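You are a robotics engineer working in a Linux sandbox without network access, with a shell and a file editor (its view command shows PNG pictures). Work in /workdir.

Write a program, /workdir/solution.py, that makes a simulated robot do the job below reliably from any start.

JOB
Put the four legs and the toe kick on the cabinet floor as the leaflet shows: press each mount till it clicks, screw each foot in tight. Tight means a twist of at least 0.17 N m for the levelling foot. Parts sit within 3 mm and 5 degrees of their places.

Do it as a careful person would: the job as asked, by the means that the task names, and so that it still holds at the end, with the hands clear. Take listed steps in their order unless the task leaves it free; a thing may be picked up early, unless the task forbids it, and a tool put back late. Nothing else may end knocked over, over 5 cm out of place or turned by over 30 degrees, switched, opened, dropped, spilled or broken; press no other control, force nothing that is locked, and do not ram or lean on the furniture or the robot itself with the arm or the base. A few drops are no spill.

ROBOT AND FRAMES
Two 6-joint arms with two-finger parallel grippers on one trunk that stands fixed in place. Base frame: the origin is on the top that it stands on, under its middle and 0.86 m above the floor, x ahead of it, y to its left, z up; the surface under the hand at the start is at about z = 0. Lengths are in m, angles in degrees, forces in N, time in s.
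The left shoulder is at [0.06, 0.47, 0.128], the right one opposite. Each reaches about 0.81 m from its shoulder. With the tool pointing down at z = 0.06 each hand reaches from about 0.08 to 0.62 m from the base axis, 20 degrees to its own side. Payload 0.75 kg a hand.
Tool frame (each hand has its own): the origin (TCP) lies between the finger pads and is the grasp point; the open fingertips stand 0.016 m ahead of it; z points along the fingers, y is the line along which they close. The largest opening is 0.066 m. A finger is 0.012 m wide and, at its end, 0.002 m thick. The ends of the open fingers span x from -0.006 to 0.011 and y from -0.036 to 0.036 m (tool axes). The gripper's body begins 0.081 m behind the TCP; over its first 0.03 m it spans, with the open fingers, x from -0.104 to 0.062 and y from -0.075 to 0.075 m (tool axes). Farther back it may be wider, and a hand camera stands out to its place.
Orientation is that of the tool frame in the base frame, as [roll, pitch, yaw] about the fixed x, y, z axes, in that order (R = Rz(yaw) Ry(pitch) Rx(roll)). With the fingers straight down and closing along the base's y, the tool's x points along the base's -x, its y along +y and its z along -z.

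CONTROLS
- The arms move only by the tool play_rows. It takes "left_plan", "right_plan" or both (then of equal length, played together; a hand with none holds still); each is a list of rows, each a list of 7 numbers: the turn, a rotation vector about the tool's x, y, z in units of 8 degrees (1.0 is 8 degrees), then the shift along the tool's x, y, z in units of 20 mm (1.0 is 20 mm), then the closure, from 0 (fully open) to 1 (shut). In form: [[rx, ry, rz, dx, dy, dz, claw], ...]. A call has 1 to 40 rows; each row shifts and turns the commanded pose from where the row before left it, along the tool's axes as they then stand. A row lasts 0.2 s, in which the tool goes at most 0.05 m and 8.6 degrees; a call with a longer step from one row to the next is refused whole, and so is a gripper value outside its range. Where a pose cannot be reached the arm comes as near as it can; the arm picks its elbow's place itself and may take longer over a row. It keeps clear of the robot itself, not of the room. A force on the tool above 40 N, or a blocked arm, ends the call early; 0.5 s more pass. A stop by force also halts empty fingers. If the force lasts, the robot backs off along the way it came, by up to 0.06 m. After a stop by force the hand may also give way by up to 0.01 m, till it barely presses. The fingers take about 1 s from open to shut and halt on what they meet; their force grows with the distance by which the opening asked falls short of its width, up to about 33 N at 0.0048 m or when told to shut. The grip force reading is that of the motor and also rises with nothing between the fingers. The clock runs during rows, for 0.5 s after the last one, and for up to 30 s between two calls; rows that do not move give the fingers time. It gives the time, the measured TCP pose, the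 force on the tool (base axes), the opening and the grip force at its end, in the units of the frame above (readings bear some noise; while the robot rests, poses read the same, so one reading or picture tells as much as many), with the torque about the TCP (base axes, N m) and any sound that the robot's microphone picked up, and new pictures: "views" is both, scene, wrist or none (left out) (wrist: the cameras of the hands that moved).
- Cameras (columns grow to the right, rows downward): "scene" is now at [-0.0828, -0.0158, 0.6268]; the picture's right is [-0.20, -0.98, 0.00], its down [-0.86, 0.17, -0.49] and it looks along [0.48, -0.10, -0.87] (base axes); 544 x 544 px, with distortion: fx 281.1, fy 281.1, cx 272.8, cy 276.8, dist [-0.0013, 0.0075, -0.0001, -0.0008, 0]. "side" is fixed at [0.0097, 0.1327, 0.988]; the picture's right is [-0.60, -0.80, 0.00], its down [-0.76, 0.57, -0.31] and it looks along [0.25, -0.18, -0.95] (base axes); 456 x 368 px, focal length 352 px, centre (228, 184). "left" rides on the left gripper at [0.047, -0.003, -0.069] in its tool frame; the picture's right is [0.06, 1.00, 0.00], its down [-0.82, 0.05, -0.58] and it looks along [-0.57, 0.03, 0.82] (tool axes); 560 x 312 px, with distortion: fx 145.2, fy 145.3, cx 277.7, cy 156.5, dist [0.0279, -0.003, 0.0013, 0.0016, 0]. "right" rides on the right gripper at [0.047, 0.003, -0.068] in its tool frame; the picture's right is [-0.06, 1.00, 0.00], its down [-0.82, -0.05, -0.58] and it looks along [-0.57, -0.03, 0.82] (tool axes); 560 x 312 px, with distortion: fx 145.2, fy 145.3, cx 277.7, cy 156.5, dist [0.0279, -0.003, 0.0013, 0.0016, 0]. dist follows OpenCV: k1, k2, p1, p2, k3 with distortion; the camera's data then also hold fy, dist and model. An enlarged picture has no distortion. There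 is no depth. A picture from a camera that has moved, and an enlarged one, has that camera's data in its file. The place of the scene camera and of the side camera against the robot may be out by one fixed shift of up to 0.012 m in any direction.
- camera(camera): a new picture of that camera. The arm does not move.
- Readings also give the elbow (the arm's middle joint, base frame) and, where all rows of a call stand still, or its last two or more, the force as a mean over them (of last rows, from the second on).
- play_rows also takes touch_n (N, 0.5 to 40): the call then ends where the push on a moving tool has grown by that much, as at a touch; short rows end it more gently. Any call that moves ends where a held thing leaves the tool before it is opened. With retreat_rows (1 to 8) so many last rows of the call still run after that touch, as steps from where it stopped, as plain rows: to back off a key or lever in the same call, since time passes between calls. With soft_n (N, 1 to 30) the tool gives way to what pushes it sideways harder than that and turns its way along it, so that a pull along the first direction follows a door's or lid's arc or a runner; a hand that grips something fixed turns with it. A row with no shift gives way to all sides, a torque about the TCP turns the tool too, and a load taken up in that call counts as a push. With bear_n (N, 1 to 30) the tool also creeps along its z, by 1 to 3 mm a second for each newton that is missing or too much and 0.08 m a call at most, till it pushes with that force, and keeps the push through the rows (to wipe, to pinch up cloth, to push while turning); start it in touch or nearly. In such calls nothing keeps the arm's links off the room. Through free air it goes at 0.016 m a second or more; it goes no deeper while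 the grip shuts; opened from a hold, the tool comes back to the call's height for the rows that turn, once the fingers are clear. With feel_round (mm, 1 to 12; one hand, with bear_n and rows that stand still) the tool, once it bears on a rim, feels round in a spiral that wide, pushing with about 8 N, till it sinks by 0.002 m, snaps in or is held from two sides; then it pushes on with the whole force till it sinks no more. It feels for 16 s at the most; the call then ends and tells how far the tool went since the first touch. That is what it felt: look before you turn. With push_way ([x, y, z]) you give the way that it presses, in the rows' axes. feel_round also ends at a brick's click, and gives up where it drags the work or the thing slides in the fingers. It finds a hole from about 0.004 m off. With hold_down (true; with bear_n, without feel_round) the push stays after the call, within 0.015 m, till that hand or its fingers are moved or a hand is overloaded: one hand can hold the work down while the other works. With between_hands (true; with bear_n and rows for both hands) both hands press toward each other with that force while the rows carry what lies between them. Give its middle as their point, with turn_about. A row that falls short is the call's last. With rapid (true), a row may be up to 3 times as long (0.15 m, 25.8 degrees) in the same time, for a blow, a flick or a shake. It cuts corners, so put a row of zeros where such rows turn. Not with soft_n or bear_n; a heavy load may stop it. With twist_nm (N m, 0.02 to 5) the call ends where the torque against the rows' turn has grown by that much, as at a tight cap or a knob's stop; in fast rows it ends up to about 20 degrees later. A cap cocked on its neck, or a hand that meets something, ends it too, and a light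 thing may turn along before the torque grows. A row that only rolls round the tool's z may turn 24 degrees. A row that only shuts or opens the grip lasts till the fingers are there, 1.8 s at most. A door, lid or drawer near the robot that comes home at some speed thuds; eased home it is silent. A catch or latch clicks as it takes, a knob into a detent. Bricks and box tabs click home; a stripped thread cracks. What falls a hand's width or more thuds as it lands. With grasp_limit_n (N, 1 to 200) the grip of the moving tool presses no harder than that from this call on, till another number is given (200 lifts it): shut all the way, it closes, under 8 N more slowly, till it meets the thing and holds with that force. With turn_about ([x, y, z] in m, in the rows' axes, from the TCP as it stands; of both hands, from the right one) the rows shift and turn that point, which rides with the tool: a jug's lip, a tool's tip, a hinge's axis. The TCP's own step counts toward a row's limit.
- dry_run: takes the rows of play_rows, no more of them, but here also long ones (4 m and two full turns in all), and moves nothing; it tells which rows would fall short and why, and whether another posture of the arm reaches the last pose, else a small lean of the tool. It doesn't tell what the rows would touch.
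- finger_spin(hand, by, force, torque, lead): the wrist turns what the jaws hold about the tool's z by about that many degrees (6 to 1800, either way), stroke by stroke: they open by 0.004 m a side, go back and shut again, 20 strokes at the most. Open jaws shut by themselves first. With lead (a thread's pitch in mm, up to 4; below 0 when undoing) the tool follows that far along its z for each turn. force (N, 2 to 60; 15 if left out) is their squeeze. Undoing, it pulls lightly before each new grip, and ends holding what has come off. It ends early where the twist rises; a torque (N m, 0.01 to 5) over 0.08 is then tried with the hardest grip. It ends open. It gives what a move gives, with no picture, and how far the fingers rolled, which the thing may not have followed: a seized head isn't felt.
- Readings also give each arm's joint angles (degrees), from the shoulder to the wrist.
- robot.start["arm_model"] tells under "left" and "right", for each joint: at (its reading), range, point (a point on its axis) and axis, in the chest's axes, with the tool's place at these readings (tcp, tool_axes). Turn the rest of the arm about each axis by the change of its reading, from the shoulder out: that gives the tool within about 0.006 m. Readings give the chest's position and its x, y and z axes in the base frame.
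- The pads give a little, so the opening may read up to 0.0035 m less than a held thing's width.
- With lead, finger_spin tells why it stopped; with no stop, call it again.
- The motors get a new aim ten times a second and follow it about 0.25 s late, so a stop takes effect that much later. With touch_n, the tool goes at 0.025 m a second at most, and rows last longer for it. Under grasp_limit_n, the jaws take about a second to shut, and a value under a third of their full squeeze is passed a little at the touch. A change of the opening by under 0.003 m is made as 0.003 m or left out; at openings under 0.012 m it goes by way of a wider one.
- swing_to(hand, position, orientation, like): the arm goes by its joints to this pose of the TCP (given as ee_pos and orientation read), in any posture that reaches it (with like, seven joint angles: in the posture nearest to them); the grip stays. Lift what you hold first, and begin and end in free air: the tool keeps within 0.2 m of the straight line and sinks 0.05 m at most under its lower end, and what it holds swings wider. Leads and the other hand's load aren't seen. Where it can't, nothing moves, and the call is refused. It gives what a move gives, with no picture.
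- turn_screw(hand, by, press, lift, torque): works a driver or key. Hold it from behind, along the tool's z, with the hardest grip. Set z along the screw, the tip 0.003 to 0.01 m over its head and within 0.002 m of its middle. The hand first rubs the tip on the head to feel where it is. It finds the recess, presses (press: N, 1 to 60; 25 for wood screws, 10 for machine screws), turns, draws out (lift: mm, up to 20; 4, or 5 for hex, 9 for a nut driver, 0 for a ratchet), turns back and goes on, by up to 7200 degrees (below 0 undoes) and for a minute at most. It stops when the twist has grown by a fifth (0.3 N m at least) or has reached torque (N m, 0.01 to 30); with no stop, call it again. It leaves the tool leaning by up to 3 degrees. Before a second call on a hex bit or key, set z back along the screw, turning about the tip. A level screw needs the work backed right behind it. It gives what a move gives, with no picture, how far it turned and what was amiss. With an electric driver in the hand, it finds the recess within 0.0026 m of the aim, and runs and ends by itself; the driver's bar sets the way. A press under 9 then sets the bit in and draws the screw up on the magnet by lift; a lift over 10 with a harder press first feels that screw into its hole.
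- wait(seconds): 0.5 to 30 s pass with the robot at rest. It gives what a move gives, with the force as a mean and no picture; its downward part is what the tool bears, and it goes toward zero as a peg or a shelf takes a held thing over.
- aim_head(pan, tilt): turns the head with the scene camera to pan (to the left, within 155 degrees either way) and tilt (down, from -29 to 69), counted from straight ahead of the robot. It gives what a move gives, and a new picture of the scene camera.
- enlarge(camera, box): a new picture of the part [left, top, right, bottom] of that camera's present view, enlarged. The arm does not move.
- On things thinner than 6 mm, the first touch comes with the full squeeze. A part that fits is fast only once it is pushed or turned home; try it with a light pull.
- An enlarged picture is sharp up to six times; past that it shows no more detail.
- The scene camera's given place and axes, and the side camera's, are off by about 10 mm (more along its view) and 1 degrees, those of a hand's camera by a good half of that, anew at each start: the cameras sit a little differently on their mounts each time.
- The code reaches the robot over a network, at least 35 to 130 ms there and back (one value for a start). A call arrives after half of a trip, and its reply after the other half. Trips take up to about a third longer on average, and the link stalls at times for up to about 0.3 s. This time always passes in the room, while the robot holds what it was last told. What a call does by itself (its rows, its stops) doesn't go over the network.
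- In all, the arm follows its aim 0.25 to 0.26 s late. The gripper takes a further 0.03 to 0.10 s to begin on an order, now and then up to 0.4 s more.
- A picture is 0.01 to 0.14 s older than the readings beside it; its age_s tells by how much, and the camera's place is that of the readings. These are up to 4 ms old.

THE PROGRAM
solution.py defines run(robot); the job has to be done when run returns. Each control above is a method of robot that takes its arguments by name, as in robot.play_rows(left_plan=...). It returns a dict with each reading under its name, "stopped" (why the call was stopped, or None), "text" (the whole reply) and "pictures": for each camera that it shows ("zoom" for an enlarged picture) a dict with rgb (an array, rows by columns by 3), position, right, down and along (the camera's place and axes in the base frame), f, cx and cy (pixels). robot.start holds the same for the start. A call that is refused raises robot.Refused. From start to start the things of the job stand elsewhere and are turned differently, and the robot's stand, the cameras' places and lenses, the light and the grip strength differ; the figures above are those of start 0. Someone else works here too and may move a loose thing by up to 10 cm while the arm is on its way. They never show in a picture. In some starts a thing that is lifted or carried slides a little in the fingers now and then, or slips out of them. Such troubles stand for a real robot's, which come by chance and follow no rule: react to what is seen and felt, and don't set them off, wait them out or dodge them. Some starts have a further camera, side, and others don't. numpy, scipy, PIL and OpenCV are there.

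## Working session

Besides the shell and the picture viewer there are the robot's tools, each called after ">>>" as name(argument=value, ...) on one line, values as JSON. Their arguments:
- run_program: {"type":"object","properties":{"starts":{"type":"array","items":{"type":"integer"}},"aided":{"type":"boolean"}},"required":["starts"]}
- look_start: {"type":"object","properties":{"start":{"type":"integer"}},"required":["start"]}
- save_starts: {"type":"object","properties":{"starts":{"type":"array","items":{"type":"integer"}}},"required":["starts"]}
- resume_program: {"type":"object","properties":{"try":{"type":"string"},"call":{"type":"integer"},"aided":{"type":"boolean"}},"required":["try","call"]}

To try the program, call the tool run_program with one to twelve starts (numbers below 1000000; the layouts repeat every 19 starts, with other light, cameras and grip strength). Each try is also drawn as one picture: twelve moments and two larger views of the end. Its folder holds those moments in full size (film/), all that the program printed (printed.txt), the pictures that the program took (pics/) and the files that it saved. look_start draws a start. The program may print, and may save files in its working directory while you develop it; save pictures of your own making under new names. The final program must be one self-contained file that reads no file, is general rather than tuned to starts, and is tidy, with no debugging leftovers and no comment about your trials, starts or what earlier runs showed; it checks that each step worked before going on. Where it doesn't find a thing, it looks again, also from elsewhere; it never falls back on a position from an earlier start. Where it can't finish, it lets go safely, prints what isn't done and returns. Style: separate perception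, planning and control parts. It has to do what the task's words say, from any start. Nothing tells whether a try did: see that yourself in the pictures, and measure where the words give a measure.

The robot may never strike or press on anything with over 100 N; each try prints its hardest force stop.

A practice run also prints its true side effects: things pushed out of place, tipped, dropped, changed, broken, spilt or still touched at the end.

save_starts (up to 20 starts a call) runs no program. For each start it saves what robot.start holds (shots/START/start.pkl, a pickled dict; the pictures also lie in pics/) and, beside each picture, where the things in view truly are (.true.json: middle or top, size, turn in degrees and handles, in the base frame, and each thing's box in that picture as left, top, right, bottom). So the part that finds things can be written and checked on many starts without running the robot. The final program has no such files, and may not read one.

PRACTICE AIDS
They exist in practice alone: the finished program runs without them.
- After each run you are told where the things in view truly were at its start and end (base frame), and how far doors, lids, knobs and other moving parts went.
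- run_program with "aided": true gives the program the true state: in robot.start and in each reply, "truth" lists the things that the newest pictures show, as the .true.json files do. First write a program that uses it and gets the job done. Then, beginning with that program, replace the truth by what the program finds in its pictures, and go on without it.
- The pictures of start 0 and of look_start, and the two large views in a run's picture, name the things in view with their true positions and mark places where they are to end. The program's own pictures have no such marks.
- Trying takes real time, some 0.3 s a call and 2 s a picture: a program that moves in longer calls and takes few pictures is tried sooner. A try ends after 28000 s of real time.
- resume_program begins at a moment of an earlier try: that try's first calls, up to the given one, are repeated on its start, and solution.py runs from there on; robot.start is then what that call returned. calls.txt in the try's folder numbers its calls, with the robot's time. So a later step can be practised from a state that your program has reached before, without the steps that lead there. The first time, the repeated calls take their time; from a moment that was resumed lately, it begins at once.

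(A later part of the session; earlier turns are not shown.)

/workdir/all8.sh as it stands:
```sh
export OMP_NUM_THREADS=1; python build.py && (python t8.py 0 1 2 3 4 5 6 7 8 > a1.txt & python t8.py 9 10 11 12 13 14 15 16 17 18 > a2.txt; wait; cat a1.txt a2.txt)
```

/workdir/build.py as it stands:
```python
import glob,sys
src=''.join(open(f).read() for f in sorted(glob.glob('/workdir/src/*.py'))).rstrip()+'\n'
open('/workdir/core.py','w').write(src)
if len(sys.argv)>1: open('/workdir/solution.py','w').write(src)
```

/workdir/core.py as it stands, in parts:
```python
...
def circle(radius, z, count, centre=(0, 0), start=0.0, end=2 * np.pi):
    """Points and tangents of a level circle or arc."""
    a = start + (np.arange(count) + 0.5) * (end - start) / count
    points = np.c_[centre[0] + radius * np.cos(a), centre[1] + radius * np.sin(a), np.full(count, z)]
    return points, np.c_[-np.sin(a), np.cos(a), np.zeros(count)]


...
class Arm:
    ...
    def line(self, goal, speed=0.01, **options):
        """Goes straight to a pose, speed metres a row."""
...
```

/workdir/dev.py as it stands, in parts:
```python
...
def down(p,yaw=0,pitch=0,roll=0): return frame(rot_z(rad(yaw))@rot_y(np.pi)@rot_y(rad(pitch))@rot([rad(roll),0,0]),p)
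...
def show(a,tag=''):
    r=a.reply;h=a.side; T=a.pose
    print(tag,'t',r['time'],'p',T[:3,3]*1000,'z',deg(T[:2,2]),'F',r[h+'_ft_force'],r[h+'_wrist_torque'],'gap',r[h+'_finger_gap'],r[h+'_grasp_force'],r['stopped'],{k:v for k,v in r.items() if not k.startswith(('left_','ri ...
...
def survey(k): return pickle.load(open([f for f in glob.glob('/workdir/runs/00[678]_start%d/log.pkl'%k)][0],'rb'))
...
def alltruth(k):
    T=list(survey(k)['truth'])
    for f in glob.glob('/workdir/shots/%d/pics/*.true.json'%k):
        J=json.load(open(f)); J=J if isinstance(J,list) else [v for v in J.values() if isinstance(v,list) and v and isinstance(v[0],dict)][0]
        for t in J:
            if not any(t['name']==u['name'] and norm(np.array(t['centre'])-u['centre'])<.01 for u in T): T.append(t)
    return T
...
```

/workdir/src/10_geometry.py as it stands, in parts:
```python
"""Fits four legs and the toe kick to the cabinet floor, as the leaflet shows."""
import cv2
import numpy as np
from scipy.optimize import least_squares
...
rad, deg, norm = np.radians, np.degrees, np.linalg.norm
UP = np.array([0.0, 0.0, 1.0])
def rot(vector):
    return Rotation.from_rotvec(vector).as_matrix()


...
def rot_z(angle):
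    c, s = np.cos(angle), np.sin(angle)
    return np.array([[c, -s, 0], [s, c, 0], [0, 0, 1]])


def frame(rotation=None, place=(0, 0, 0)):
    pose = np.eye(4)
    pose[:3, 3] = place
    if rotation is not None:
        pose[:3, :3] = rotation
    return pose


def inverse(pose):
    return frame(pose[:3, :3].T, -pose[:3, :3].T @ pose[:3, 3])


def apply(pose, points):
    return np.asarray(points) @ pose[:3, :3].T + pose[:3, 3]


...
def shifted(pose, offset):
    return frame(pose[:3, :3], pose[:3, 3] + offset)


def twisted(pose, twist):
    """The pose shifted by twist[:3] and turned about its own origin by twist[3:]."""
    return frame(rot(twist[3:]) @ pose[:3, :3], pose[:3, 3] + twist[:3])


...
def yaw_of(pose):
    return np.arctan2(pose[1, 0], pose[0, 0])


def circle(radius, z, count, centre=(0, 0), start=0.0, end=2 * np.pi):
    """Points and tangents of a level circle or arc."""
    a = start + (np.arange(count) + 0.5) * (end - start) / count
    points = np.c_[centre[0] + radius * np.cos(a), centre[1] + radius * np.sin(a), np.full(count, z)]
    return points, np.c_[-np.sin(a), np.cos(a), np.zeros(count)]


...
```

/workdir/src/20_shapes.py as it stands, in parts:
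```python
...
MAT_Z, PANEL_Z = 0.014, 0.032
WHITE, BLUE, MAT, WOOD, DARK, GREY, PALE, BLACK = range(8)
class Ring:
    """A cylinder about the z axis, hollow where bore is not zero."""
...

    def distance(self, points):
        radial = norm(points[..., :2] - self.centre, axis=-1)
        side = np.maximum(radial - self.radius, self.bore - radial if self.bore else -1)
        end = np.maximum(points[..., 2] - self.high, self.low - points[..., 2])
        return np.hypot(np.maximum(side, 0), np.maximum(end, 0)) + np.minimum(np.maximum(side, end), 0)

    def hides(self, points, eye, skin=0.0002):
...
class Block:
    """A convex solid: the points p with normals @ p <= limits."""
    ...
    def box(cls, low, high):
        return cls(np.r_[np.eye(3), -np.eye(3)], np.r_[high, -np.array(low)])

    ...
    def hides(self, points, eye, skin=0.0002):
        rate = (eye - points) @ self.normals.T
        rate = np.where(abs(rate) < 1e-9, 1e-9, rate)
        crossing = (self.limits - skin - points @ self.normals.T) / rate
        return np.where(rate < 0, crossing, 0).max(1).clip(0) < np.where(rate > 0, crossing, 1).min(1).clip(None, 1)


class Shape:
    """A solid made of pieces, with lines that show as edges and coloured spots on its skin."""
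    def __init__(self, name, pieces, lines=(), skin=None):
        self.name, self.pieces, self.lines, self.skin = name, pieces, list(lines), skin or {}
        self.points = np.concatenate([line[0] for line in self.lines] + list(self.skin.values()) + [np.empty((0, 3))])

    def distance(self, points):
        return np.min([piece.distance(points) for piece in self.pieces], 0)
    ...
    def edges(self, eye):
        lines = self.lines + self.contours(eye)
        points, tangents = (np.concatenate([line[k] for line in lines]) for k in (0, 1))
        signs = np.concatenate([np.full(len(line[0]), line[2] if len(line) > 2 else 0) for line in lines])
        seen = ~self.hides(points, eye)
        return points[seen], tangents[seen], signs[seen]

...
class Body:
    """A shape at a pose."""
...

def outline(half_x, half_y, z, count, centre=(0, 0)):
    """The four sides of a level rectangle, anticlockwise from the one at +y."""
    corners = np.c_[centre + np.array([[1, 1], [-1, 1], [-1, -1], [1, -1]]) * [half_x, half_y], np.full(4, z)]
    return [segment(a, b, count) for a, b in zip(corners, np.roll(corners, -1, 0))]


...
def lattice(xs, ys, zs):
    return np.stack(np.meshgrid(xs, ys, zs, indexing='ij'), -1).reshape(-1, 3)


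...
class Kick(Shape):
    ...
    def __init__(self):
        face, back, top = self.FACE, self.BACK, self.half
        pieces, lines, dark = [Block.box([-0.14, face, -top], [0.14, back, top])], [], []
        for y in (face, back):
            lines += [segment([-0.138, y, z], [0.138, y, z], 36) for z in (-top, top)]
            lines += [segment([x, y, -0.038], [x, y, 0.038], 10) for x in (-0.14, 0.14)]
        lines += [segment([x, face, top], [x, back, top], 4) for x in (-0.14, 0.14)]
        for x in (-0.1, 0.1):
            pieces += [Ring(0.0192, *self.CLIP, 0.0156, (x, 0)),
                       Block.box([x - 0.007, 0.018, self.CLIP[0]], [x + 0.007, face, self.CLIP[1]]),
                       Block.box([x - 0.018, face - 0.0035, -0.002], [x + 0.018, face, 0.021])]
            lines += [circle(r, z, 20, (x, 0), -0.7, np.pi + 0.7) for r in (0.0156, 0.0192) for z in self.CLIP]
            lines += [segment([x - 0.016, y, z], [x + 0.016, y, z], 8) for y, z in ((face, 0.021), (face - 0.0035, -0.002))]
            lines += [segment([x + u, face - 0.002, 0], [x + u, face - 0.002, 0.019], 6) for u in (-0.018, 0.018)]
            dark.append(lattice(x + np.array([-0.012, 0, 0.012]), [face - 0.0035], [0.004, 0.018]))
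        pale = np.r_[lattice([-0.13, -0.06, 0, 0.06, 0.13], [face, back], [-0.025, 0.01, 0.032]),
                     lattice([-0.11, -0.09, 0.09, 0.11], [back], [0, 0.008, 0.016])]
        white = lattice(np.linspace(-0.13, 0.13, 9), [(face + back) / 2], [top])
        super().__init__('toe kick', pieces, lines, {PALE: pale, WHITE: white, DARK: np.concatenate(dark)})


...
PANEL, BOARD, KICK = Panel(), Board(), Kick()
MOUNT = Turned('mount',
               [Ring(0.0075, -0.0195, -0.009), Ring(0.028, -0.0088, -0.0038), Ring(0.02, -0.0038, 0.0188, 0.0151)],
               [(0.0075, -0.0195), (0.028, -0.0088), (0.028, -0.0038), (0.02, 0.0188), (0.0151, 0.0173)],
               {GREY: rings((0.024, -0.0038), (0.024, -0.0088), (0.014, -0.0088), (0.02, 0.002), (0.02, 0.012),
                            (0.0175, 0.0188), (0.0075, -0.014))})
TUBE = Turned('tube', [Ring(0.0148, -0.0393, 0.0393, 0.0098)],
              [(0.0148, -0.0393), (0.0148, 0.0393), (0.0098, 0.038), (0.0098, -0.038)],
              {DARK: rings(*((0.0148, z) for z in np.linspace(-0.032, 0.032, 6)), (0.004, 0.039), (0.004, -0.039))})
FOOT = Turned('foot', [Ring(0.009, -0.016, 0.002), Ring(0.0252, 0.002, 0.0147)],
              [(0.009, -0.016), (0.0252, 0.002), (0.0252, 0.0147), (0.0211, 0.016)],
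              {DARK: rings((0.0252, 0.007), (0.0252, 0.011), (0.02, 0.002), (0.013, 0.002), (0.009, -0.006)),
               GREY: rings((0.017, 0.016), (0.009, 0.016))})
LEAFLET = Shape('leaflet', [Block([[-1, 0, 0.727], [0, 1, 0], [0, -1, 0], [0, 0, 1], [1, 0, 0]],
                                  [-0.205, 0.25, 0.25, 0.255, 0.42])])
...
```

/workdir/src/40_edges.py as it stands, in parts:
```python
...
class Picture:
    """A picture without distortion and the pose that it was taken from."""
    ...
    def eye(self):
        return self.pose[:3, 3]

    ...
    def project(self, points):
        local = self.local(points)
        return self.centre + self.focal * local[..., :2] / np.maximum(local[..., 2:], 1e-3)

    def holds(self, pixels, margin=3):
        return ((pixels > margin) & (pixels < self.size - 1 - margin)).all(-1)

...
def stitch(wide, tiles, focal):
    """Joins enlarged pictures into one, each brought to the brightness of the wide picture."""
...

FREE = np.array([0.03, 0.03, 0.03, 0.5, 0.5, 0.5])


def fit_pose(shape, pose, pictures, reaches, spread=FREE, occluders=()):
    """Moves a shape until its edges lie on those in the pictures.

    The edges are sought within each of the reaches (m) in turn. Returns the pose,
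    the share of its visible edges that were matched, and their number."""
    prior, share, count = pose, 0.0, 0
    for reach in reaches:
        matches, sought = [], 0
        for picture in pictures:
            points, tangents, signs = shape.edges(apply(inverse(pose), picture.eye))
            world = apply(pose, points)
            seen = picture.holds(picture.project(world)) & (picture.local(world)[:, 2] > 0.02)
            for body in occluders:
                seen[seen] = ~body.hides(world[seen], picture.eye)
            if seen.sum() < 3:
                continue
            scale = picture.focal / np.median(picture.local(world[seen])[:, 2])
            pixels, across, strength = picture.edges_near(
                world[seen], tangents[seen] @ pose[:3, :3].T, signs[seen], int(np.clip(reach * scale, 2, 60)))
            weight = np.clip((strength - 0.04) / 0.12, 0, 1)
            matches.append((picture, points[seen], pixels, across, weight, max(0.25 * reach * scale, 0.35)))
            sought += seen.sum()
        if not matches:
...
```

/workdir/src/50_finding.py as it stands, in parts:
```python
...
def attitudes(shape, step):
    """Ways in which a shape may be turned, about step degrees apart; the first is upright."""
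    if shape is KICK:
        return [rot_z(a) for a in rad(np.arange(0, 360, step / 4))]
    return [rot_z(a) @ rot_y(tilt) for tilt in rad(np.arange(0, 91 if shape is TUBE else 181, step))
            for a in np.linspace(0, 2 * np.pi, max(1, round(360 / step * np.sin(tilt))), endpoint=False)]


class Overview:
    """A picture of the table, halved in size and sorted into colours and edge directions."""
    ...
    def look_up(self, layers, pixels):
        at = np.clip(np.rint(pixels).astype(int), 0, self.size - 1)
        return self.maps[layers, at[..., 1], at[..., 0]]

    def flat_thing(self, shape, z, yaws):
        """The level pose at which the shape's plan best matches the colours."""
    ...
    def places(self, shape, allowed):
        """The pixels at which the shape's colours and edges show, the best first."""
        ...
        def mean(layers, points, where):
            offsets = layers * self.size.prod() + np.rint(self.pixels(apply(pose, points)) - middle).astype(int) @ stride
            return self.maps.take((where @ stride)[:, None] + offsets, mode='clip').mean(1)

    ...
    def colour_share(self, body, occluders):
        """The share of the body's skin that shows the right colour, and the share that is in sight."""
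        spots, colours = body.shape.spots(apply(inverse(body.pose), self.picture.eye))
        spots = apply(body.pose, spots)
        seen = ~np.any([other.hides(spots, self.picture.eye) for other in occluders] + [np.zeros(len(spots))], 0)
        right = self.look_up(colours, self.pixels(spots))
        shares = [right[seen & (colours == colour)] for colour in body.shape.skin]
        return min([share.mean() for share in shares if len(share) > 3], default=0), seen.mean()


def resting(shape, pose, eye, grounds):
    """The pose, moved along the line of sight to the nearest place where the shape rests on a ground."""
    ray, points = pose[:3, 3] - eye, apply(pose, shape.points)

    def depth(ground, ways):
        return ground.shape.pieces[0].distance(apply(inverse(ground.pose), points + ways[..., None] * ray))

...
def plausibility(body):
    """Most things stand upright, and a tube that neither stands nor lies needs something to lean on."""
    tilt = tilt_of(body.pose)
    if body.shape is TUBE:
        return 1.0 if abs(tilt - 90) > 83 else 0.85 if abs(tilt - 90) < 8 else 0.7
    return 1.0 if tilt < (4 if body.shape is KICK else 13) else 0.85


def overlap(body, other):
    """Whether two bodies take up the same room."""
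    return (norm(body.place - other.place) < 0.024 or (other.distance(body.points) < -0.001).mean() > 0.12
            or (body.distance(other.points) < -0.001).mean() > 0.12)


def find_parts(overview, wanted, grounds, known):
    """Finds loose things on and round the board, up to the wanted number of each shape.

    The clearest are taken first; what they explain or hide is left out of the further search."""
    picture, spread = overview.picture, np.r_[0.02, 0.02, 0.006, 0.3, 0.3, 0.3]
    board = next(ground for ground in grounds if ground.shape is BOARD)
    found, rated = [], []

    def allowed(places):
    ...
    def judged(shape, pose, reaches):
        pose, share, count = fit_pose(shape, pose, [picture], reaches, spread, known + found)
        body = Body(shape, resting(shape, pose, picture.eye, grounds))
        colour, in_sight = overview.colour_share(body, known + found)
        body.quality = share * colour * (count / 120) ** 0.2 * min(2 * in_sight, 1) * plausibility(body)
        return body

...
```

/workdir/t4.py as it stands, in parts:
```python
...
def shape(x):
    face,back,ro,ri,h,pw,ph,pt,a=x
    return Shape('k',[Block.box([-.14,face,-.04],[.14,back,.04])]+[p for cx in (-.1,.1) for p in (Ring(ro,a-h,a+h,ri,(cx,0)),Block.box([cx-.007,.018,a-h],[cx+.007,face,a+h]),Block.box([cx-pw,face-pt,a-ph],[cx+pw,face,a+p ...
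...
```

```bash
cd /workdir && export OMP_NUM_THREADS=1 && python - <<'E'
s=open('src/50_finding.py').read()
s=s.replace('''        return min([share.mean() for share in shares if len(share) > 3], default=0), seen.mean()
''','''        return min([share.mean() for share in shares if len(share) > 3], default=0), seen.mean()

    def stands_out(self, body):
        """Near 1 if the body's main colour ends at its outline, less if it goes on all round."""
        pixels = self.pixels(body.points)
        ways = circle(1, 0, 24)[0][:, :2]
        halo = pixels[(pixels @ ways.T).argmax(0)] + 4 * ways
        return min(1, 1.4 - self.look_up(next(iter(body.shape.skin)), halo).mean())
''')
s=s.replace("body.quality = share * colour * (count / 120) ** 0.2 * min(2 * in_sight, 1) * plausibility(body)","body.quality = (share * colour * (count / 120) ** 0.2 * min(2 * in_sight, 1)\n                        * overview.stands_out(body) * plausibility(body))")
open('src/50_finding.py','w').write(s)
s=open('src/20_shapes.py').read()
s=s.replace("{PALE: pale, WHITE: white, DARK: np.concatenate(dark)}","{DARK: np.concatenate(dark), PALE: pale, WHITE: white}")
open('src/20_shapes.py','w').write(s)
E
python build.py; python t8.py 13;  sed -i 's/^cases=.*/cases={13:[(.119,-.254,.015)]}/' t10.py; cp view/a.png view/b.png; python t10.py
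```

```text
13 t 17.2 13 minq 0.40
     tube q 0.46 [0.119, -0.254, 0.015] 90 [-3.  7. 16.] dtilt -27
     foot q 0.40 [0.419, 0.207, 0.032] 0 [ 2.  0. -2.] dtilt 1Traceback (most recent call last):
  File "/workdir/t10.py", line 16, in <module>
    pl=O.places(S,11,lambda q:(abs(q[:,1])<.42)&(q[:,0]>.1)&(q[:,0]<.62)); j=np.argmin([norm(q-px) for q in pl])
TypeError: Overview.places() takes 3 positional arguments but 4 were given
```

```bash
cd /workdir
cat runs/025_start11/solution.py; cat runs/026_start11/solution.py 2>/dev/null | head -30; head -30 runs/025_start11/calls.txt; python - <<'E'
from dev import *
S=survey(0); print(S['start'].keys()); print({k:v for k,v in S['wide'].items() if k!='rgb'}); print(S['truth'][:3]); print([t['name'] for t in alltruth(0)])
for k in range(19):
    T=alltruth(k); b=[t for t in T if 'board' in t['name']][0]
    print(k,[(t['name'][:7],(np.array(t['centre'][:2])-b['centre'][:2]).round(3).tolist(),t.get('size'),t['yaw']) for t in T if t['name'] not in('leg mount','leg tube','levelling foot','toe kick') and ('door' in t['name'] or 'leaflet' in t['name'])])
E
```

```text
import sys; sys.path.insert(0,'/workdir')
from dev import *
def run(robot):
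    A,D=load_state(robot,'h1'); a=A['right']; b=A['left']; Tp=D['Tp']; sys.stdout=open('log.txt','w',buffering=1); c=np.array([.212,-.045,.1]); a.forget_aim()
    def roll(d,step=20,**o):
        n=int(np.ceil(abs(d)/step)); a.play([[0,0,float(d/n/8),0,0,0,a.claw]]*n+[[0,0,0,0,0,0,a.claw]]*2,**o); a.aim[5]+=rad(d)
        if a.reply['stopped']: a.forget_aim()
    def state(tag):
        r=robot.camera(camera='scene')
        n=lambda k:[(t['centre'][2],t['yaw']) for t in truth(r,k) if norm(np.array(t['centre'][:2])-c[:2])<.03]
        f,t=n('foot'),n('tube'); b.take(a.reply); rel=((f[0][1]-t[0][1])-280)%360-7 if f and t else None
        print(tag,'q6 %.1f'%deg(a.joints[5]),'T',a.reading('wrist_torque')[2],'F',a.reply.get('right_mean force'),f,t,n('mount'),'to go',rel,a.reply.get('heard',''),(a.reply['stopped'] or '')[:60]); return rel
    def reset():
        b.grip(1); a.grip(0); roll(150-deg(a.joints[5])); a.grip(1); r=state(' held'); roll(-np.clip(60-(r or 0),1,70)); state(' undone'); b.grip(0); a.grip(0); roll(40-deg(a.joints[5])); a.grip(1)
    for F,step in (((0,5,-25),12),((0,10,-25),12),((7,7,-25),6),((0,-10,-25),12),((0,6,-8),12),((0,0,-12),'rapid'),((0,14,-25),12)):
        reset(); F=np.array(F,float); a.push(F); state('load %s step %s'%(F,step)); p0=a.pose[:3,3]
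        if step=='rapid':
            try: roll(120,60,rapid=True)
            except robot.Refused as e: print(e); roll(120,24)
        else: roll(120,step)
        state('turned'); print('      moved',(a.pose[:3,3]-p0)*1000,a.reading('wrist_torque')); a.push(-F); a.grip(0)
        t=[t for t in truth(robot.camera(camera='scene'),'tube') if norm(np.array(t['centre'][:2])-c[:2])<.04]
        if t:
            c[:2]=t[0]['centre'][:2]; a.settle(frame(a.pose[:3,:3],np.r_[c[:2],.1365])); b.forget_aim(); b.settle(holdpose(c,-73,10,.091,.007))
import sys; sys.path.insert(0,'/workdir')
from dev import *
def run(robot):
    A,D=load_state(robot,'m2'); a=A['right']; sys.stdout=open('log.txt','w',buffering=1); show(a)
    G=down([.211,-.04,.0595],50); a.grip(0); goto(a,shifted(G,[0,0,.04])); a.line(G); a.settle(G); a.grip(1); show(a)
    for i in range(4):
        a.line(shifted(G,[-.02*(i+1),-.005*(i+1),0]),.004); show(a); print(truth(robot.camera(camera='right'),'panel'))
    a.grip(0); a.line(shifted(a.pose,[0,0,.08]))
    for c in (.25,.5,.75,1,.75,.5,.25): a.grip(c); print(c,a.gap)
1 2.8 s play_rows
2 6.6 s play_rows
3 7.8 s aim_head
4 11.9 s play_rows
5 12.0 s enlarge
6 12.1 s enlarge
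7 16.0 s play_rows
8 16.1 s enlarge
9 16.2 s enlarge
10 18.7 s play_rows
11 18.8 s enlarge
12 18.9 s enlarge
13 22.4 s play_rows
14 22.5 s enlarge
15 22.6 s enlarge
16 26.1 s play_rows
17 26.2 s enlarge
18 26.3 s enlarge
19 29.1 s play_rows
20 29.2 s enlarge
21 29.3 s enlarge
22 32.8 s play_rows
23 32.9 s enlarge
24 33.0 s enlarge
25 35.0 s play_rows
26 39.0 s play_rows
27 43.8 s play_rows
28 43.9 s enlarge
29 44.0 s enlarge
30 47.9 s play_rows
dict_keys(['stopped', 'text', 'time', 'left_ee_pos', 'left_orientation', 'left_ft_force', 'left_wrist_torque', 'left_finger_gap', 'left_grasp_force', 'left_joint angles', 'left_elbow', 'right_ee_pos', 'right_orientation', 'right_ft_force', 'right_wrist_torque', 'right_finger_gap', 'right_grasp_force', 'right_joint angles', 'right_elbow', 'chest position', 'chest axes', 'head pan, tilt', 'truth', 'pictures', 'arm_model'])
{'position': array([-0.08, -0.  ,  0.63]), 'right': array([-0., -1.,  0.]), 'down': array([-0.85,  0.  , -0.53]), 'along': array([ 0.53, -0.  , -0.85]), 'f': 281.1, 'cx': 272.8, 'cy': 276.8, 'fy': 281.1, 'dist': array([-0.  ,  0.01, -0.  , -0.  ,  0.  ]), 'model': 'radial', 'age_s': 0.022}
[{'name': 'cabinet floor panel', 'centre': [0.291, -0.09, 0.023], 'size': [0.28, 0.24, 0.018], 'yaw': -90.0, 'tilt': 0, 'foot_top_z': [0.014, 0.032]}, {'name': 'leg tube', 'centre': [0.36, 0.101, 0.054], 'size': [0.03, 0.03, 0.08], 'yaw': 120.0, 'tilt': 0, 'foot_top_z': [0.014, 0.094]}, {'name': 'leg tube', 'centre': [0.28, -0.284, 0.054], 'size': [0.03, 0.03, 0.08], 'yaw': -117.0, 'tilt': 0, 'foot_top_z': [0.014, 0.094]}]
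['cabinet floor panel', 'leg tube', 'leg tube', 'leg tube', 'leg tube', 'toe kick', 'leg mount', 'levelling foot', 'leg mount', 'levelling foot', 'leg mount', 'levelling foot', 'leg mount', 'levelling foot', 'bored cabinet door', 'cup hinge', 'plinth legs kit board', 'plinth legs leaflet']
0 [('bored c', [-0.01, 0.59], [0.46, 0.29, 0.019], -90.0), ('plinth ', [0.288, -0.004], [0.42, 0.193, 0.265], -92.0)]
1 [('bored c', [-0.01, 0.59], [0.46, 0.29, 0.019], -90.0), ('plinth ', [0.3, 0.0], [0.42, 0.193, 0.265], -90.0)]
2 [('bored c', [-0.01, 0.59], [0.46, 0.29, 0.019], -90.0), ('plinth ', [0.294, 0.039], [0.42, 0.193, 0.265], -91.0)]
3 [('bored c', [-0.01, 0.59], [0.46, 0.29, 0.019], -90.0)]
4 [('bored c', [-0.01, 0.59], [0.46, 0.29, 0.019], -90.0), ('plinth ', [0.298, -0.024], [0.42, 0.193, 0.265], -91.0)]
5 [('bored c', [-0.001, 0.587], [0.46, 0.29, 0.019], -90.0), ('plinth ', [0.309, -0.003], [0.42, 0.193, 0.265], -90.0)]
6 [('bored c', [0.002, 0.594], [0.46, 0.29, 0.019], -90.0), ('plinth ', [0.301, 0.004], [0.42, 0.193, 0.265], -90.0)]
7 [('bored c', [-0.013, 0.585], [0.46, 0.29, 0.019], -90.0), ('plinth ', [0.297, -0.005], [0.42, 0.193, 0.265], -90.0)]
8 [('bored c', [-0.002, 0.591], [0.46, 0.29, 0.019], -90.0), ('plinth ', [0.308, 0.001], [0.42, 0.193, 0.265], -90.0)]
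9 [('bored c', [-0.01, 0.59], [0.46, 0.29, 0.019], -90.0), ('plinth ', [0.3, 0.0], [0.42, 0.193, 0.265], -90.0)]
10 [('bored c', [-0.01, 0.59], [0.46, 0.29, 0.019], -90.0), ('plinth ', [0.293, -0.008], [0.42, 0.193, 0.265], -91.0)]
11 [('bored c', [-0.01, 0.59], [0.46, 0.29, 0.019], -90.0), ('plinth ', [0.286, -0.006], [0.42, 0.193, 0.265], -90.0)]
12 [('bored c', [-0.006, 0.586], [0.46, 0.29, 0.019], -90.0), ('plinth ', [0.302, 0.026], [0.42, 0.193, 0.265], -91.0)]
13 [('bored c', [-0.01, 0.59], [0.46, 0.29, 0.019], -90.0), ('plinth ', [0.3, 0.0], [0.42, 0.193, 0.265], -90.0)]
14 [('bored c', [-0.014, 0.592], [0.46, 0.29, 0.019], -90.0), ('plinth ', [0.296, 0.002], [0.42, 0.193, 0.265], -90.0)]
15 [('bored c', [-0.01, 0.59], [0.46, 0.29, 0.019], -90.0), ('plinth ', [0.3, 0.0], [0.42, 0.193, 0.265], -90.0)]
16 [('bored c', [0.008, 0.611], [0.46, 0.29, 0.019], -90.0), ('plinth ', [0.301, 0.041], [0.42, 0.193, 0.265], -87.0)]
17 [('bored c', [-0.01, 0.59], [0.46, 0.29, 0.019], -90.0), ('plinth ', [0.286, 0.015], [0.42, 0.193, 0.265], -90.0)]
18 [('bored c', [-0.007, 0.579], [0.46, 0.29, 0.019], -90.0)]
```

```bash
cd /workdir && export OMP_NUM_THREADS=1 && python - <<'E'
s=open('src/10_geometry.py').read()
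s=s.replace('''def circle(radius''','''def levelled(pose, z):
    return frame(rot_z(yaw_of(pose)), [*pose[:2, 3], z])


def circle(radius''')
s=s.replace('''def twisted(pose''','''def raised(pose, height):
    return shifted(pose, height * UP)


def backed(pose, way):
    """The pose drawn back along its own z."""
    return shifted(pose, -way * pose[:3, 2])


def twisted(pose''')
s=s.replace("import cv2\n","from collections import namedtuple\n\nimport cv2\n")
open('src/10_geometry.py','w').write(s)

s=open('src/20_shapes.py').read()
s=s.replace('''        self.points = np.concatenate([line[0] for line in self.lines] + list(self.skin.values()) + [np.empty((0, 3))])
''','''        self.points = np.concatenate([line[0] for line in self.lines] + list(self.skin.values()) + [np.empty((0, 3))])
        self.radius = norm(self.points, axis=1).max() if skin else np.inf
''')
s=s.replace('''    def distance(self, points):
        return self.shape.distance(apply(inverse(self.pose), points))
''','''    def moved(self, motion):
        return Body(self.shape, motion @ self.pose)

    def distance(self, points):
        return self.shape.distance(apply(inverse(self.pose), points))
''')
s=s.replace('''def outline(''','''def hidden(points, eye, bodies):
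    return np.any([body.hides(points, eye) for body in bodies] + [np.zeros(len(points), bool)], 0)


def outline(''')
a=s.index("LEAFLET = ")
s=s[:a]+'''NEIGHBOURS = Shape('leaflet and door beside the board',
                   [Block([[-1, 0, 0.727], [0, 1, 0], [0, -1, 0], [0, 0, 1], [1, 0, 0]],
                          [-0.207, 0.25, 0.24, 0.255, 0.42]),
                    Block.box([-0.16, 0.358, -MAT_Z], [0.14, 0.83, 0.005])])
ROOM = Shape('table and mast', [Block([UP], [0]), Ring(0.045, 0, 0.02, centre=(0.03, 0)),
                                Ring(0.022, 0, 0.15, centre=(0.02, 0)), Ring(0.035, 0.15, 0.7, centre=(-0.01, 0))])

# How many there are, the width where they are gripped, the height of their origin over the panel
# when they are home, how far above that they enter, and the tilts in which they can be set down.
Fitting = namedtuple('Fitting', 'count width seat travel rests')
FITTINGS = {MOUNT: Fitting(4, 0.04, 0.009, 0.0105, (0, 27, 110)),
            TUBE: Fitting(4, 0.0296, 0.0462, 0.021, (0,)),
            KICK: Fitting(1, 0.012, 0.04, 0.043, (0,)),
            FOOT: Fitting(4, 0.0504, 0.082, 0.0195, (0, 50))}
FULL_GAP, FINGERTIP = 0.066, 0.016


def hand_points(gap):
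    """Points on the skin of the gripper, in its tool frame."""
    points = []
    for back in (0, 0.008, 0.017, 0.028, 0.042, 0.06, 0.08):
        half, inner, outer = min(0.006 + 0.36 * back, 0.028), 0.075 * back, min(0.002 + 0.42 * back, 0.03)
        across = gap / 2 + np.array([inner, outer])
        points.append(lattice(0.0025 + np.array([-half, 0, half]), np.r_[across, -across], [FINGERTIP - back]))
    points.append(lattice([-0.035, 0, 0.035], np.linspace(-0.075, 0.075, 7), [-0.081, -0.111]))
    points.append(lattice([0.035, 0.062], [-0.02, 0, 0.02], [-0.066, -0.092]))
    points += [lattice([x], [-0.022, 0, 0.022], [z]) for x, z in
               ((-0.104, -0.094), (-0.082, -0.103), (-0.06, -0.11), (-0.113, -0.117), (-0.073, -0.136))]
    points += [circle(0.04, z, 8)[0] for z in (-0.14, -0.185, -0.23)]
    return np.concatenate(points)


def fingers(gap):
    """The two fingers as something that blocks the view."""
    limits = [0.017, -gap / 2 - 0.0002, gap / 2 + 0.01, 0.0153, 0.0103, 0.06]
    return Shape('fingers', [Block([[0, 0, 1], [0, -s, -0.075], [0, s, 0.42], [1, 0, 0.36], [-1, 0, 0.36], [0, 0, -1]],
                                   limits) for s in (1, -1)])


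'''
open('src/20_shapes.py','w').write(s)

s=open('src/40_edges.py').read()
s=s.replace('''FREE = np.array([0.03, 0.03, 0.03, 0.5, 0.5, 0.5])


def fit_pose(shape, pose, pictures, reaches, spread=FREE, occluders=()):''','''def fit_pose(shape, pose, pictures, reaches, spread, occluders=(), prior=None):''')
s=s.replace("prior, share, count = pose, 0.0, 0","prior, share, count = pose if prior is None else prior, 0.0, 0")
s=s.replace('''            for body in occluders:
                seen[seen] = ~body.hides(world[seen], picture.eye)
''','''            seen[seen] = ~hidden(world[seen], picture.eye, occluders)
''')
s=s.rstrip()+'''


def locate(shape, guesses, pictures, spread, occluders, tries, reaches=(0.005, 0.003, 0.0015, 0.0008)):
    """The best of several fits that begin scattered round the guesses: its pose and its share of edges."""
    occluders = [body for body in occluders if any(
        body.hides(apply(guesses[0], shape.points), picture.eye).any() for picture in pictures)]
    scatter = np.random.default_rng(0).normal(size=(tries, 6)) * spread
    scatter[0] = 0
    best = 0, guesses[0], 0.0
    for k, twist in enumerate(scatter):
        for guess in guesses:
            pose, share, count = fit_pose(shape, twisted(guess, twist), pictures, reaches, spread, occluders, guess)
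            best = max(best, (share * count ** 0.5, pose, share), key=lambda fit: fit[0])
        if best[2] > 0.9 - 0.02 * k:
            break
    return best[1:]


'''
open('src/40_edges.py','w').write(s)

s=open('src/50_finding.py').read()
s=s.replace("seen = ~np.any([other.hides(spots, self.picture.eye) for other in occluders] + [np.zeros(len(spots))], 0)","seen = ~hidden(spots, self.picture.eye, occluders)")
a=s.index("def find_parts")
s=s[:a]+'''class Search:
    """Finds the loose things on and round the board in an overview.

    The clearest are taken first; what they explain or hide is left out of the further search."""

    def __init__(self, overview, table):
        self.overview, self.picture, self.table = overview, overview.picture, table
        self.known, self.found, self.rated = table.assembly[1:] + table.carried, [], []

    def allowed(self, places):
        beyond = abs(apply(inverse(self.table.board.pose), places)[:, :2]) - BOARD.HALF
        return (beyond.max(1) < 0.13) & (np.hypot(places[:, 0] - 0.04, abs(places[:, 1]) - 0.47) > 0.125)

    def missing(self, shape):
        return FITTINGS[shape].count - sum(body.shape is shape for body in self.known + self.found)

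    def judged(self, shape, pose, reaches=(0.003, 0.003, 0.002, 0.0015)):
        others, spread = self.known + self.found, np.r_[0.02, 0.02, 0.006, 0.3, 0.3, 0.3]
        pose, share, count = fit_pose(shape, pose, [self.picture], reaches, spread, others)
        body = Body(shape, resting(shape, pose, self.picture.eye, self.table.grounds))
        colour, in_sight = self.overview.colour_share(body, others)
        body.quality = (share * colour * (count / 120) ** 0.2 * min(2 * in_sight, 1)
                        * self.overview.stands_out(body) * plausibility(body))
        return body

    def accept(self, bar):
        while True:
            self.rated = [body for body in self.rated if self.missing(body.shape) and body.quality > 0.2
                          and not any(overlap(body, other) for other in self.known + self.found)]
            best = max(self.rated, key=lambda body: body.quality, default=None)
            if best is None or best.quality < bar:
                return
            self.found.append(best)
            self.rated = [self.judged(body.shape, body.pose, (0.003, 0.0015))
                          if best.hides(body.points, self.picture.eye).any() else body
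                          for body in self.rated if not overlap(body, best)]

    def out_of_sight(self, body):
        points = body.points
        seen = ~hidden(points, self.picture.eye, self.known + self.found)
        return (seen & self.picture.holds(self.picture.project(points))).mean() < 0.6

    def run(self, expected):
        """Returns the things found. Expected ones that are out of sight are taken to be still there."""
        self.rated = [self.judged(body.shape, body.pose) for body in expected]
        self.accept(0.38)
        self.found += [body for body in expected if self.missing(body.shape) and self.out_of_sight(body)
                       and not any(overlap(body, other) for other in self.found)]
        queues = {shape: self.overview.places(shape, self.allowed) for shape in FITTINGS if self.missing(shape) > 0}
        for batch, bar in ((1, 0.58), (5, 0.48), (14, 0.3)):
            taken = [self.overview.pixels(body.place) for body in self.known + self.found]
            for shape, queue in queues.items():
                queue = [pixel for pixel in queue if all(norm(pixel - other) > 8 for other in taken)]
                count = self.missing(shape) and self.missing(shape) + batch
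                self.rated += [self.judged(shape, resting(shape, pose, self.picture.eye, self.table.grounds))
                               for pixel in queue[:count] for pose in self.overview.guesses(shape, pixel)]
                queues[shape] = queue[count:]
            self.accept(bar)
        return self.found


'''
open('src/50_finding.py','w').write(s)
E
cat > src/55_eyes.py <<'E'
# ----------------------------------------------------------------------------
# Perception: keeping track of the table
# ----------------------------------------------------------------------------

class Trouble(Exception):
    """A step did not work out."""


Seat = namedtuple('Seat', 'shape hole')


class Table:
    """What is known about the things on the table and in the hands."""

    def __init__(self):
        self.panel = self.board = None
        self.loose = []
        self.held = {}
        self.placed = {}
        self.home = set()

    @property
    def grounds(self):
        return [self.panel, self.board, Body(ROOM, np.eye(4))]

    @property
    def assembly(self):
        return [self.panel] + [self.part(seat) for seat in self.placed]

    @property
    def carried(self):
        return [Body(body.shape, frame(None, UP)) for body in self.held.values()]

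    @property
    def everything(self):
        return self.assembly + self.loose + self.grounds[1:] + [Body(NEIGHBOURS, self.board.pose)]

    def part(self, seat):
        return Body(seat.shape, self.panel.pose @ self.placed[seat])

    def seats(self, shape):
        return [Seat(shape, hole) for hole in range(FITTINGS[shape].count)]

    def supports(self, seat):
        """The seats of the parts that take a part."""
        if seat.shape is KICK:
            return [Seat(TUBE, 0), Seat(TUBE, 1)]
        return [] if seat.shape is MOUNT else [Seat(MOUNT if seat.shape is TUBE else TUBE, seat.hole)]

    def mouths(self, seat):
        """The middles of the rims at which a part enters."""
        tops = [apply(self.part(below).pose, below.shape.half * UP) for below in self.supports(seat)]
        return np.array(tops or [apply(self.panel.pose, PANEL.HOLES[seat.hole])])

    def target(self, seat):
        """The pose of a part when it is home."""
        mouths = apply(inverse(self.panel.pose), self.mouths(seat))
        along = mouths[0] - mouths[-1]
        return self.panel.pose @ frame(rot_z(np.arctan2(along[1], along[0])),
                                       [*mouths.mean(0)[:2], FITTINGS[seat.shape].seat])

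    def standing_out(self, seat):
        """How far a placed part is above its home."""
        return self.placed[seat][2, 3] - FITTINGS[seat.shape].seat


class Eyes:
    """Takes pictures and brings the table up to date from them."""

    def __init__(self, robot, table):
        self.robot, self.table = robot, table
        self.head_error = None

    def enlarged(self, camera, box, pose):
        return Picture(self.robot.enlarge(camera=camera, box=[int(x) for x in box])['pictures']['zoom'], pose)

    def mosaic(self, camera, wide):
        """A sharp picture of as much of the work area as the camera sees."""
        area = lattice(np.linspace(0.03, 0.66, 22), np.linspace(-0.5, 0.5, 35), [0, 0.1])
        pixels = wide.project(area[wide.local(area)[:, 2] > 0.5 * norm(area - wide.eye, axis=1)])
        side = wide.size[0] // 4
        low, high = np.maximum(pixels.min(0), 6), np.minimum(pixels.max(0), wide.size - 6)
        us, vs = (np.linspace(a, b - side, int(np.ceil((b - a) / (side - 3)))) for a, b in zip(low, high))
        tiles = [self.enlarged(camera, [u, v, u + side, v + side], wide.pose) for u in us for v in vs]
        return stitch(wide, tiles, 1430 * wide.eye[2])

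    def survey(self):
        """Finds the panel, the board and the loose things with the head camera."""
        wide = Picture(self.robot.aim_head(pan=0, tilt=58)['pictures']['scene'])
        picture = self.mosaic('scene', wide)
        if self.head_error is not None:
            picture.pose = wide.pose @ self.head_error
        overview = Overview(picture)
        seen = self.panel_in(overview)
        self.table.panel = Body(PANEL, levelled(seen, PANEL_Z))
        if self.head_error is None:
            picture.pose = self.table.panel.pose @ inverse(seen) @ wide.pose
            self.head_error = inverse(wide.pose) @ picture.pose
        if self.table.board is None:
            guess = overview.flat_thing(BOARD, MAT_Z, rad(np.arange(-30, 31, 2)))
            self.table.board = Body(BOARD, fit_pose(BOARD, guess, [picture], (0.012, 0.006, 0.003, 0.002),
                                                    np.r_[0.02, 0.02, 0.0003, 0.001, 0.001, 0.05], [self.table.panel])[0])
        self.table.loose = Search(overview, self.table).run(self.table.loose)

    def panel_in(self, overview):
        """The panel's pose in an overview: where it was last, or else wherever its colours show."""
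        table = self.table
        spread = np.r_[[0.03] * 3, [0.04] * 3] if self.head_error is None else np.r_[0.03, 0.03, 3e-4, 1e-3, 1e-3, 0.1]
        for anew in (False, True) if table.panel else (True,):
            guess = (overview.flat_thing(PANEL, PANEL_Z, rad(np.arange(0, 360, 3))) if anew
                     else levelled(table.panel.pose, PANEL_Z))
            parts = [Body(seat.shape, guess @ pose) for seat, pose in table.placed.items()]
            pose, share, _ = fit_pose(PANEL, guess, [overview.picture], (0.02, 0.012, 0.006, 0.003, 0.0015, 0.001),
                                      spread, parts)
            if share > (0.45 if anew else 0.7):
                return pose
        raise Trouble('the cabinet floor is not in sight')

    def survey_from(self, arm):
        """Searches for the missing things with a hand camera."""
        wide = Picture(self.robot.camera(camera=arm.side)['pictures'][arm.side], arm.eye)
        search = Search(Overview(self.mosaic(arm.side, wide)), self.table)
        search.known += self.table.loose
        self.table.loose += search.run([])

    def whole(self, arm):
        return self.enlarged(arm.side, [0, 0, *arm.lens.size], arm.eye)

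    def close_up(self, arm, place, radius):
        """A hand camera's picture of a ball of space."""
        lens = arm.lens
        local = apply(inverse(arm.eye), place)
        half = np.clip(lens.focal * radius * norm(local) / local[2] ** 2, 30, lens.size[1] / 2)
        middle = np.clip(lens.centre + lens.focal * local[:2] / local[2], half, lens.size - half)
        return self.enlarged(arm.side, np.r_[middle - half, middle + half], arm.eye)

    def in_the_way(self, arm, but=None):
        """All that may hide something from a hand camera."""
        bodies = self.table.assembly[1:] + self.table.loose + [Body(fingers(arm.gap), arm.pose)]
        if arm.side in self.table.held:
            bodies.append(self.table.held[arm.side].moved(arm.pose))
        return [body for body in bodies if but is None or body.shape is not but.shape
                or norm(body.place - but.place) > 0.001]

    def camera_pose(self, arm, error):
        """The true pose of a hand camera, found from the panel, or None; error is a guess at its mount's."""
        width, height = arm.lens.size
        pictures = [self.whole(arm), self.enlarged(arm.side, [0.23 * width, 0, 0.77 * width, 0.535 * height], arm.eye)]
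        scatter = np.random.default_rng(0).normal(size=(8, 3)) * 0.04
        for turn in np.r_[[np.zeros(3)], scatter]:
            for picture in pictures:
                picture.pose = arm.eye @ error @ frame(rot(turn))
            pose, share, count = fit_pose(PANEL, self.table.panel.pose, pictures,
                                          (0.02, 0.012, 0.006, 0.003, 0.001, 0.0005), np.r_[[0.05] * 3, [0.1] * 3])
            if share > 0.5 and count > 150:
                return self.table.panel.pose @ inverse(pose) @ pictures[0].pose
        return None

    def look_at_loose(self, arm, body):
        """Measures a loose thing from close by."""
        pictures = [self.whole(arm) if body.shape is KICK else self.close_up(arm, body.place, body.shape.radius + 0.02)]
        others = self.in_the_way(arm, body) + [self.table.board]
        spread = np.r_[[0.006] * 3, [0.02 if body.shape is KICK else 0.15] * 3]
        pose, share = locate(body.shape, [body.pose], pictures, spread, others, 25)
        if share < 0.62 and body.shape is not KICK:
            guesses = [pose] + [resting(body.shape, frame(turn, body.place), arm.eye[:3, 3], self.table.grounds)
                                for turn in attitudes(body.shape, 30)]
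            pose, share = locate(body.shape, guesses, pictures, 1.5 * spread, others, 3)
        if share < 0.5:
            raise Trouble(f'the {body.shape.name} is not where it was')
        body.pose = pose

    def look_in_hand(self, arm):
        """Measures how the hand holds its part."""
        held = self.table.held[arm.side]
        body = held.moved(arm.pose)
        pictures = [self.whole(arm) if held.shape is KICK else self.close_up(arm, body.place, held.shape.radius + 0.006)]
        spread = np.r_[[0.003] * 3, [0.02 if held.shape is KICK else 0.06] * 3]
        others = self.in_the_way(arm, body)
        pose, share = locate(held.shape, [body.pose], pictures, spread, others, 20, (0.003, 0.0015, 0.0008, 0.0005))
        if share < 0.6:
            pose, share = locate(held.shape, [pose, body.pose], pictures, 3 * spread, others, 20)
        if share < 0.4:
            raise Trouble(f'the {held.shape.name} cannot be made out in the hand')
        held.pose = inverse(arm.pose) @ pose

    def look_at_panel(self, arm, places=()):
        """Measures the panel as this hand sees it now, most exactly round the given places."""
        pictures = [self.whole(arm)] + [self.close_up(arm, place, 0.035) for place in places]
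        pose, share = locate(PANEL, [levelled(self.table.panel.pose, PANEL_Z)], pictures,
                             np.r_[0.005, 0.005, 0.002, 0.006, 0.006, 0.02], self.in_the_way(arm), 12,
                             (0.008, 0.004, 0.002, 0.001, 0.0006))
        if share < 0.45:
            raise Trouble('the cabinet floor is not where it was')
        self.table.panel.pose = pose

    def look_at_placed(self, arm, seat):
        """Measures a part on the panel; tells whether it was found there."""
        body = self.table.part(seat)
        pictures = [self.whole(arm) if seat.shape is KICK else self.close_up(arm, body.place, body.shape.radius + 0.008)]
        spread = np.r_[0.002, 0.002, 0.005, [0.01 if seat.shape is KICK else 0.04] * 3]
        pose, share = locate(seat.shape, [body.pose], pictures, spread, self.in_the_way(arm, body), 20,
                             (0.003, 0.0015, 0.0008, 0.0005))
        if share > 0.45:
            self.table.placed[seat] = inverse(self.table.panel.pose) @ pose
        return share > 0.45


E
```

```text
(no output)
```

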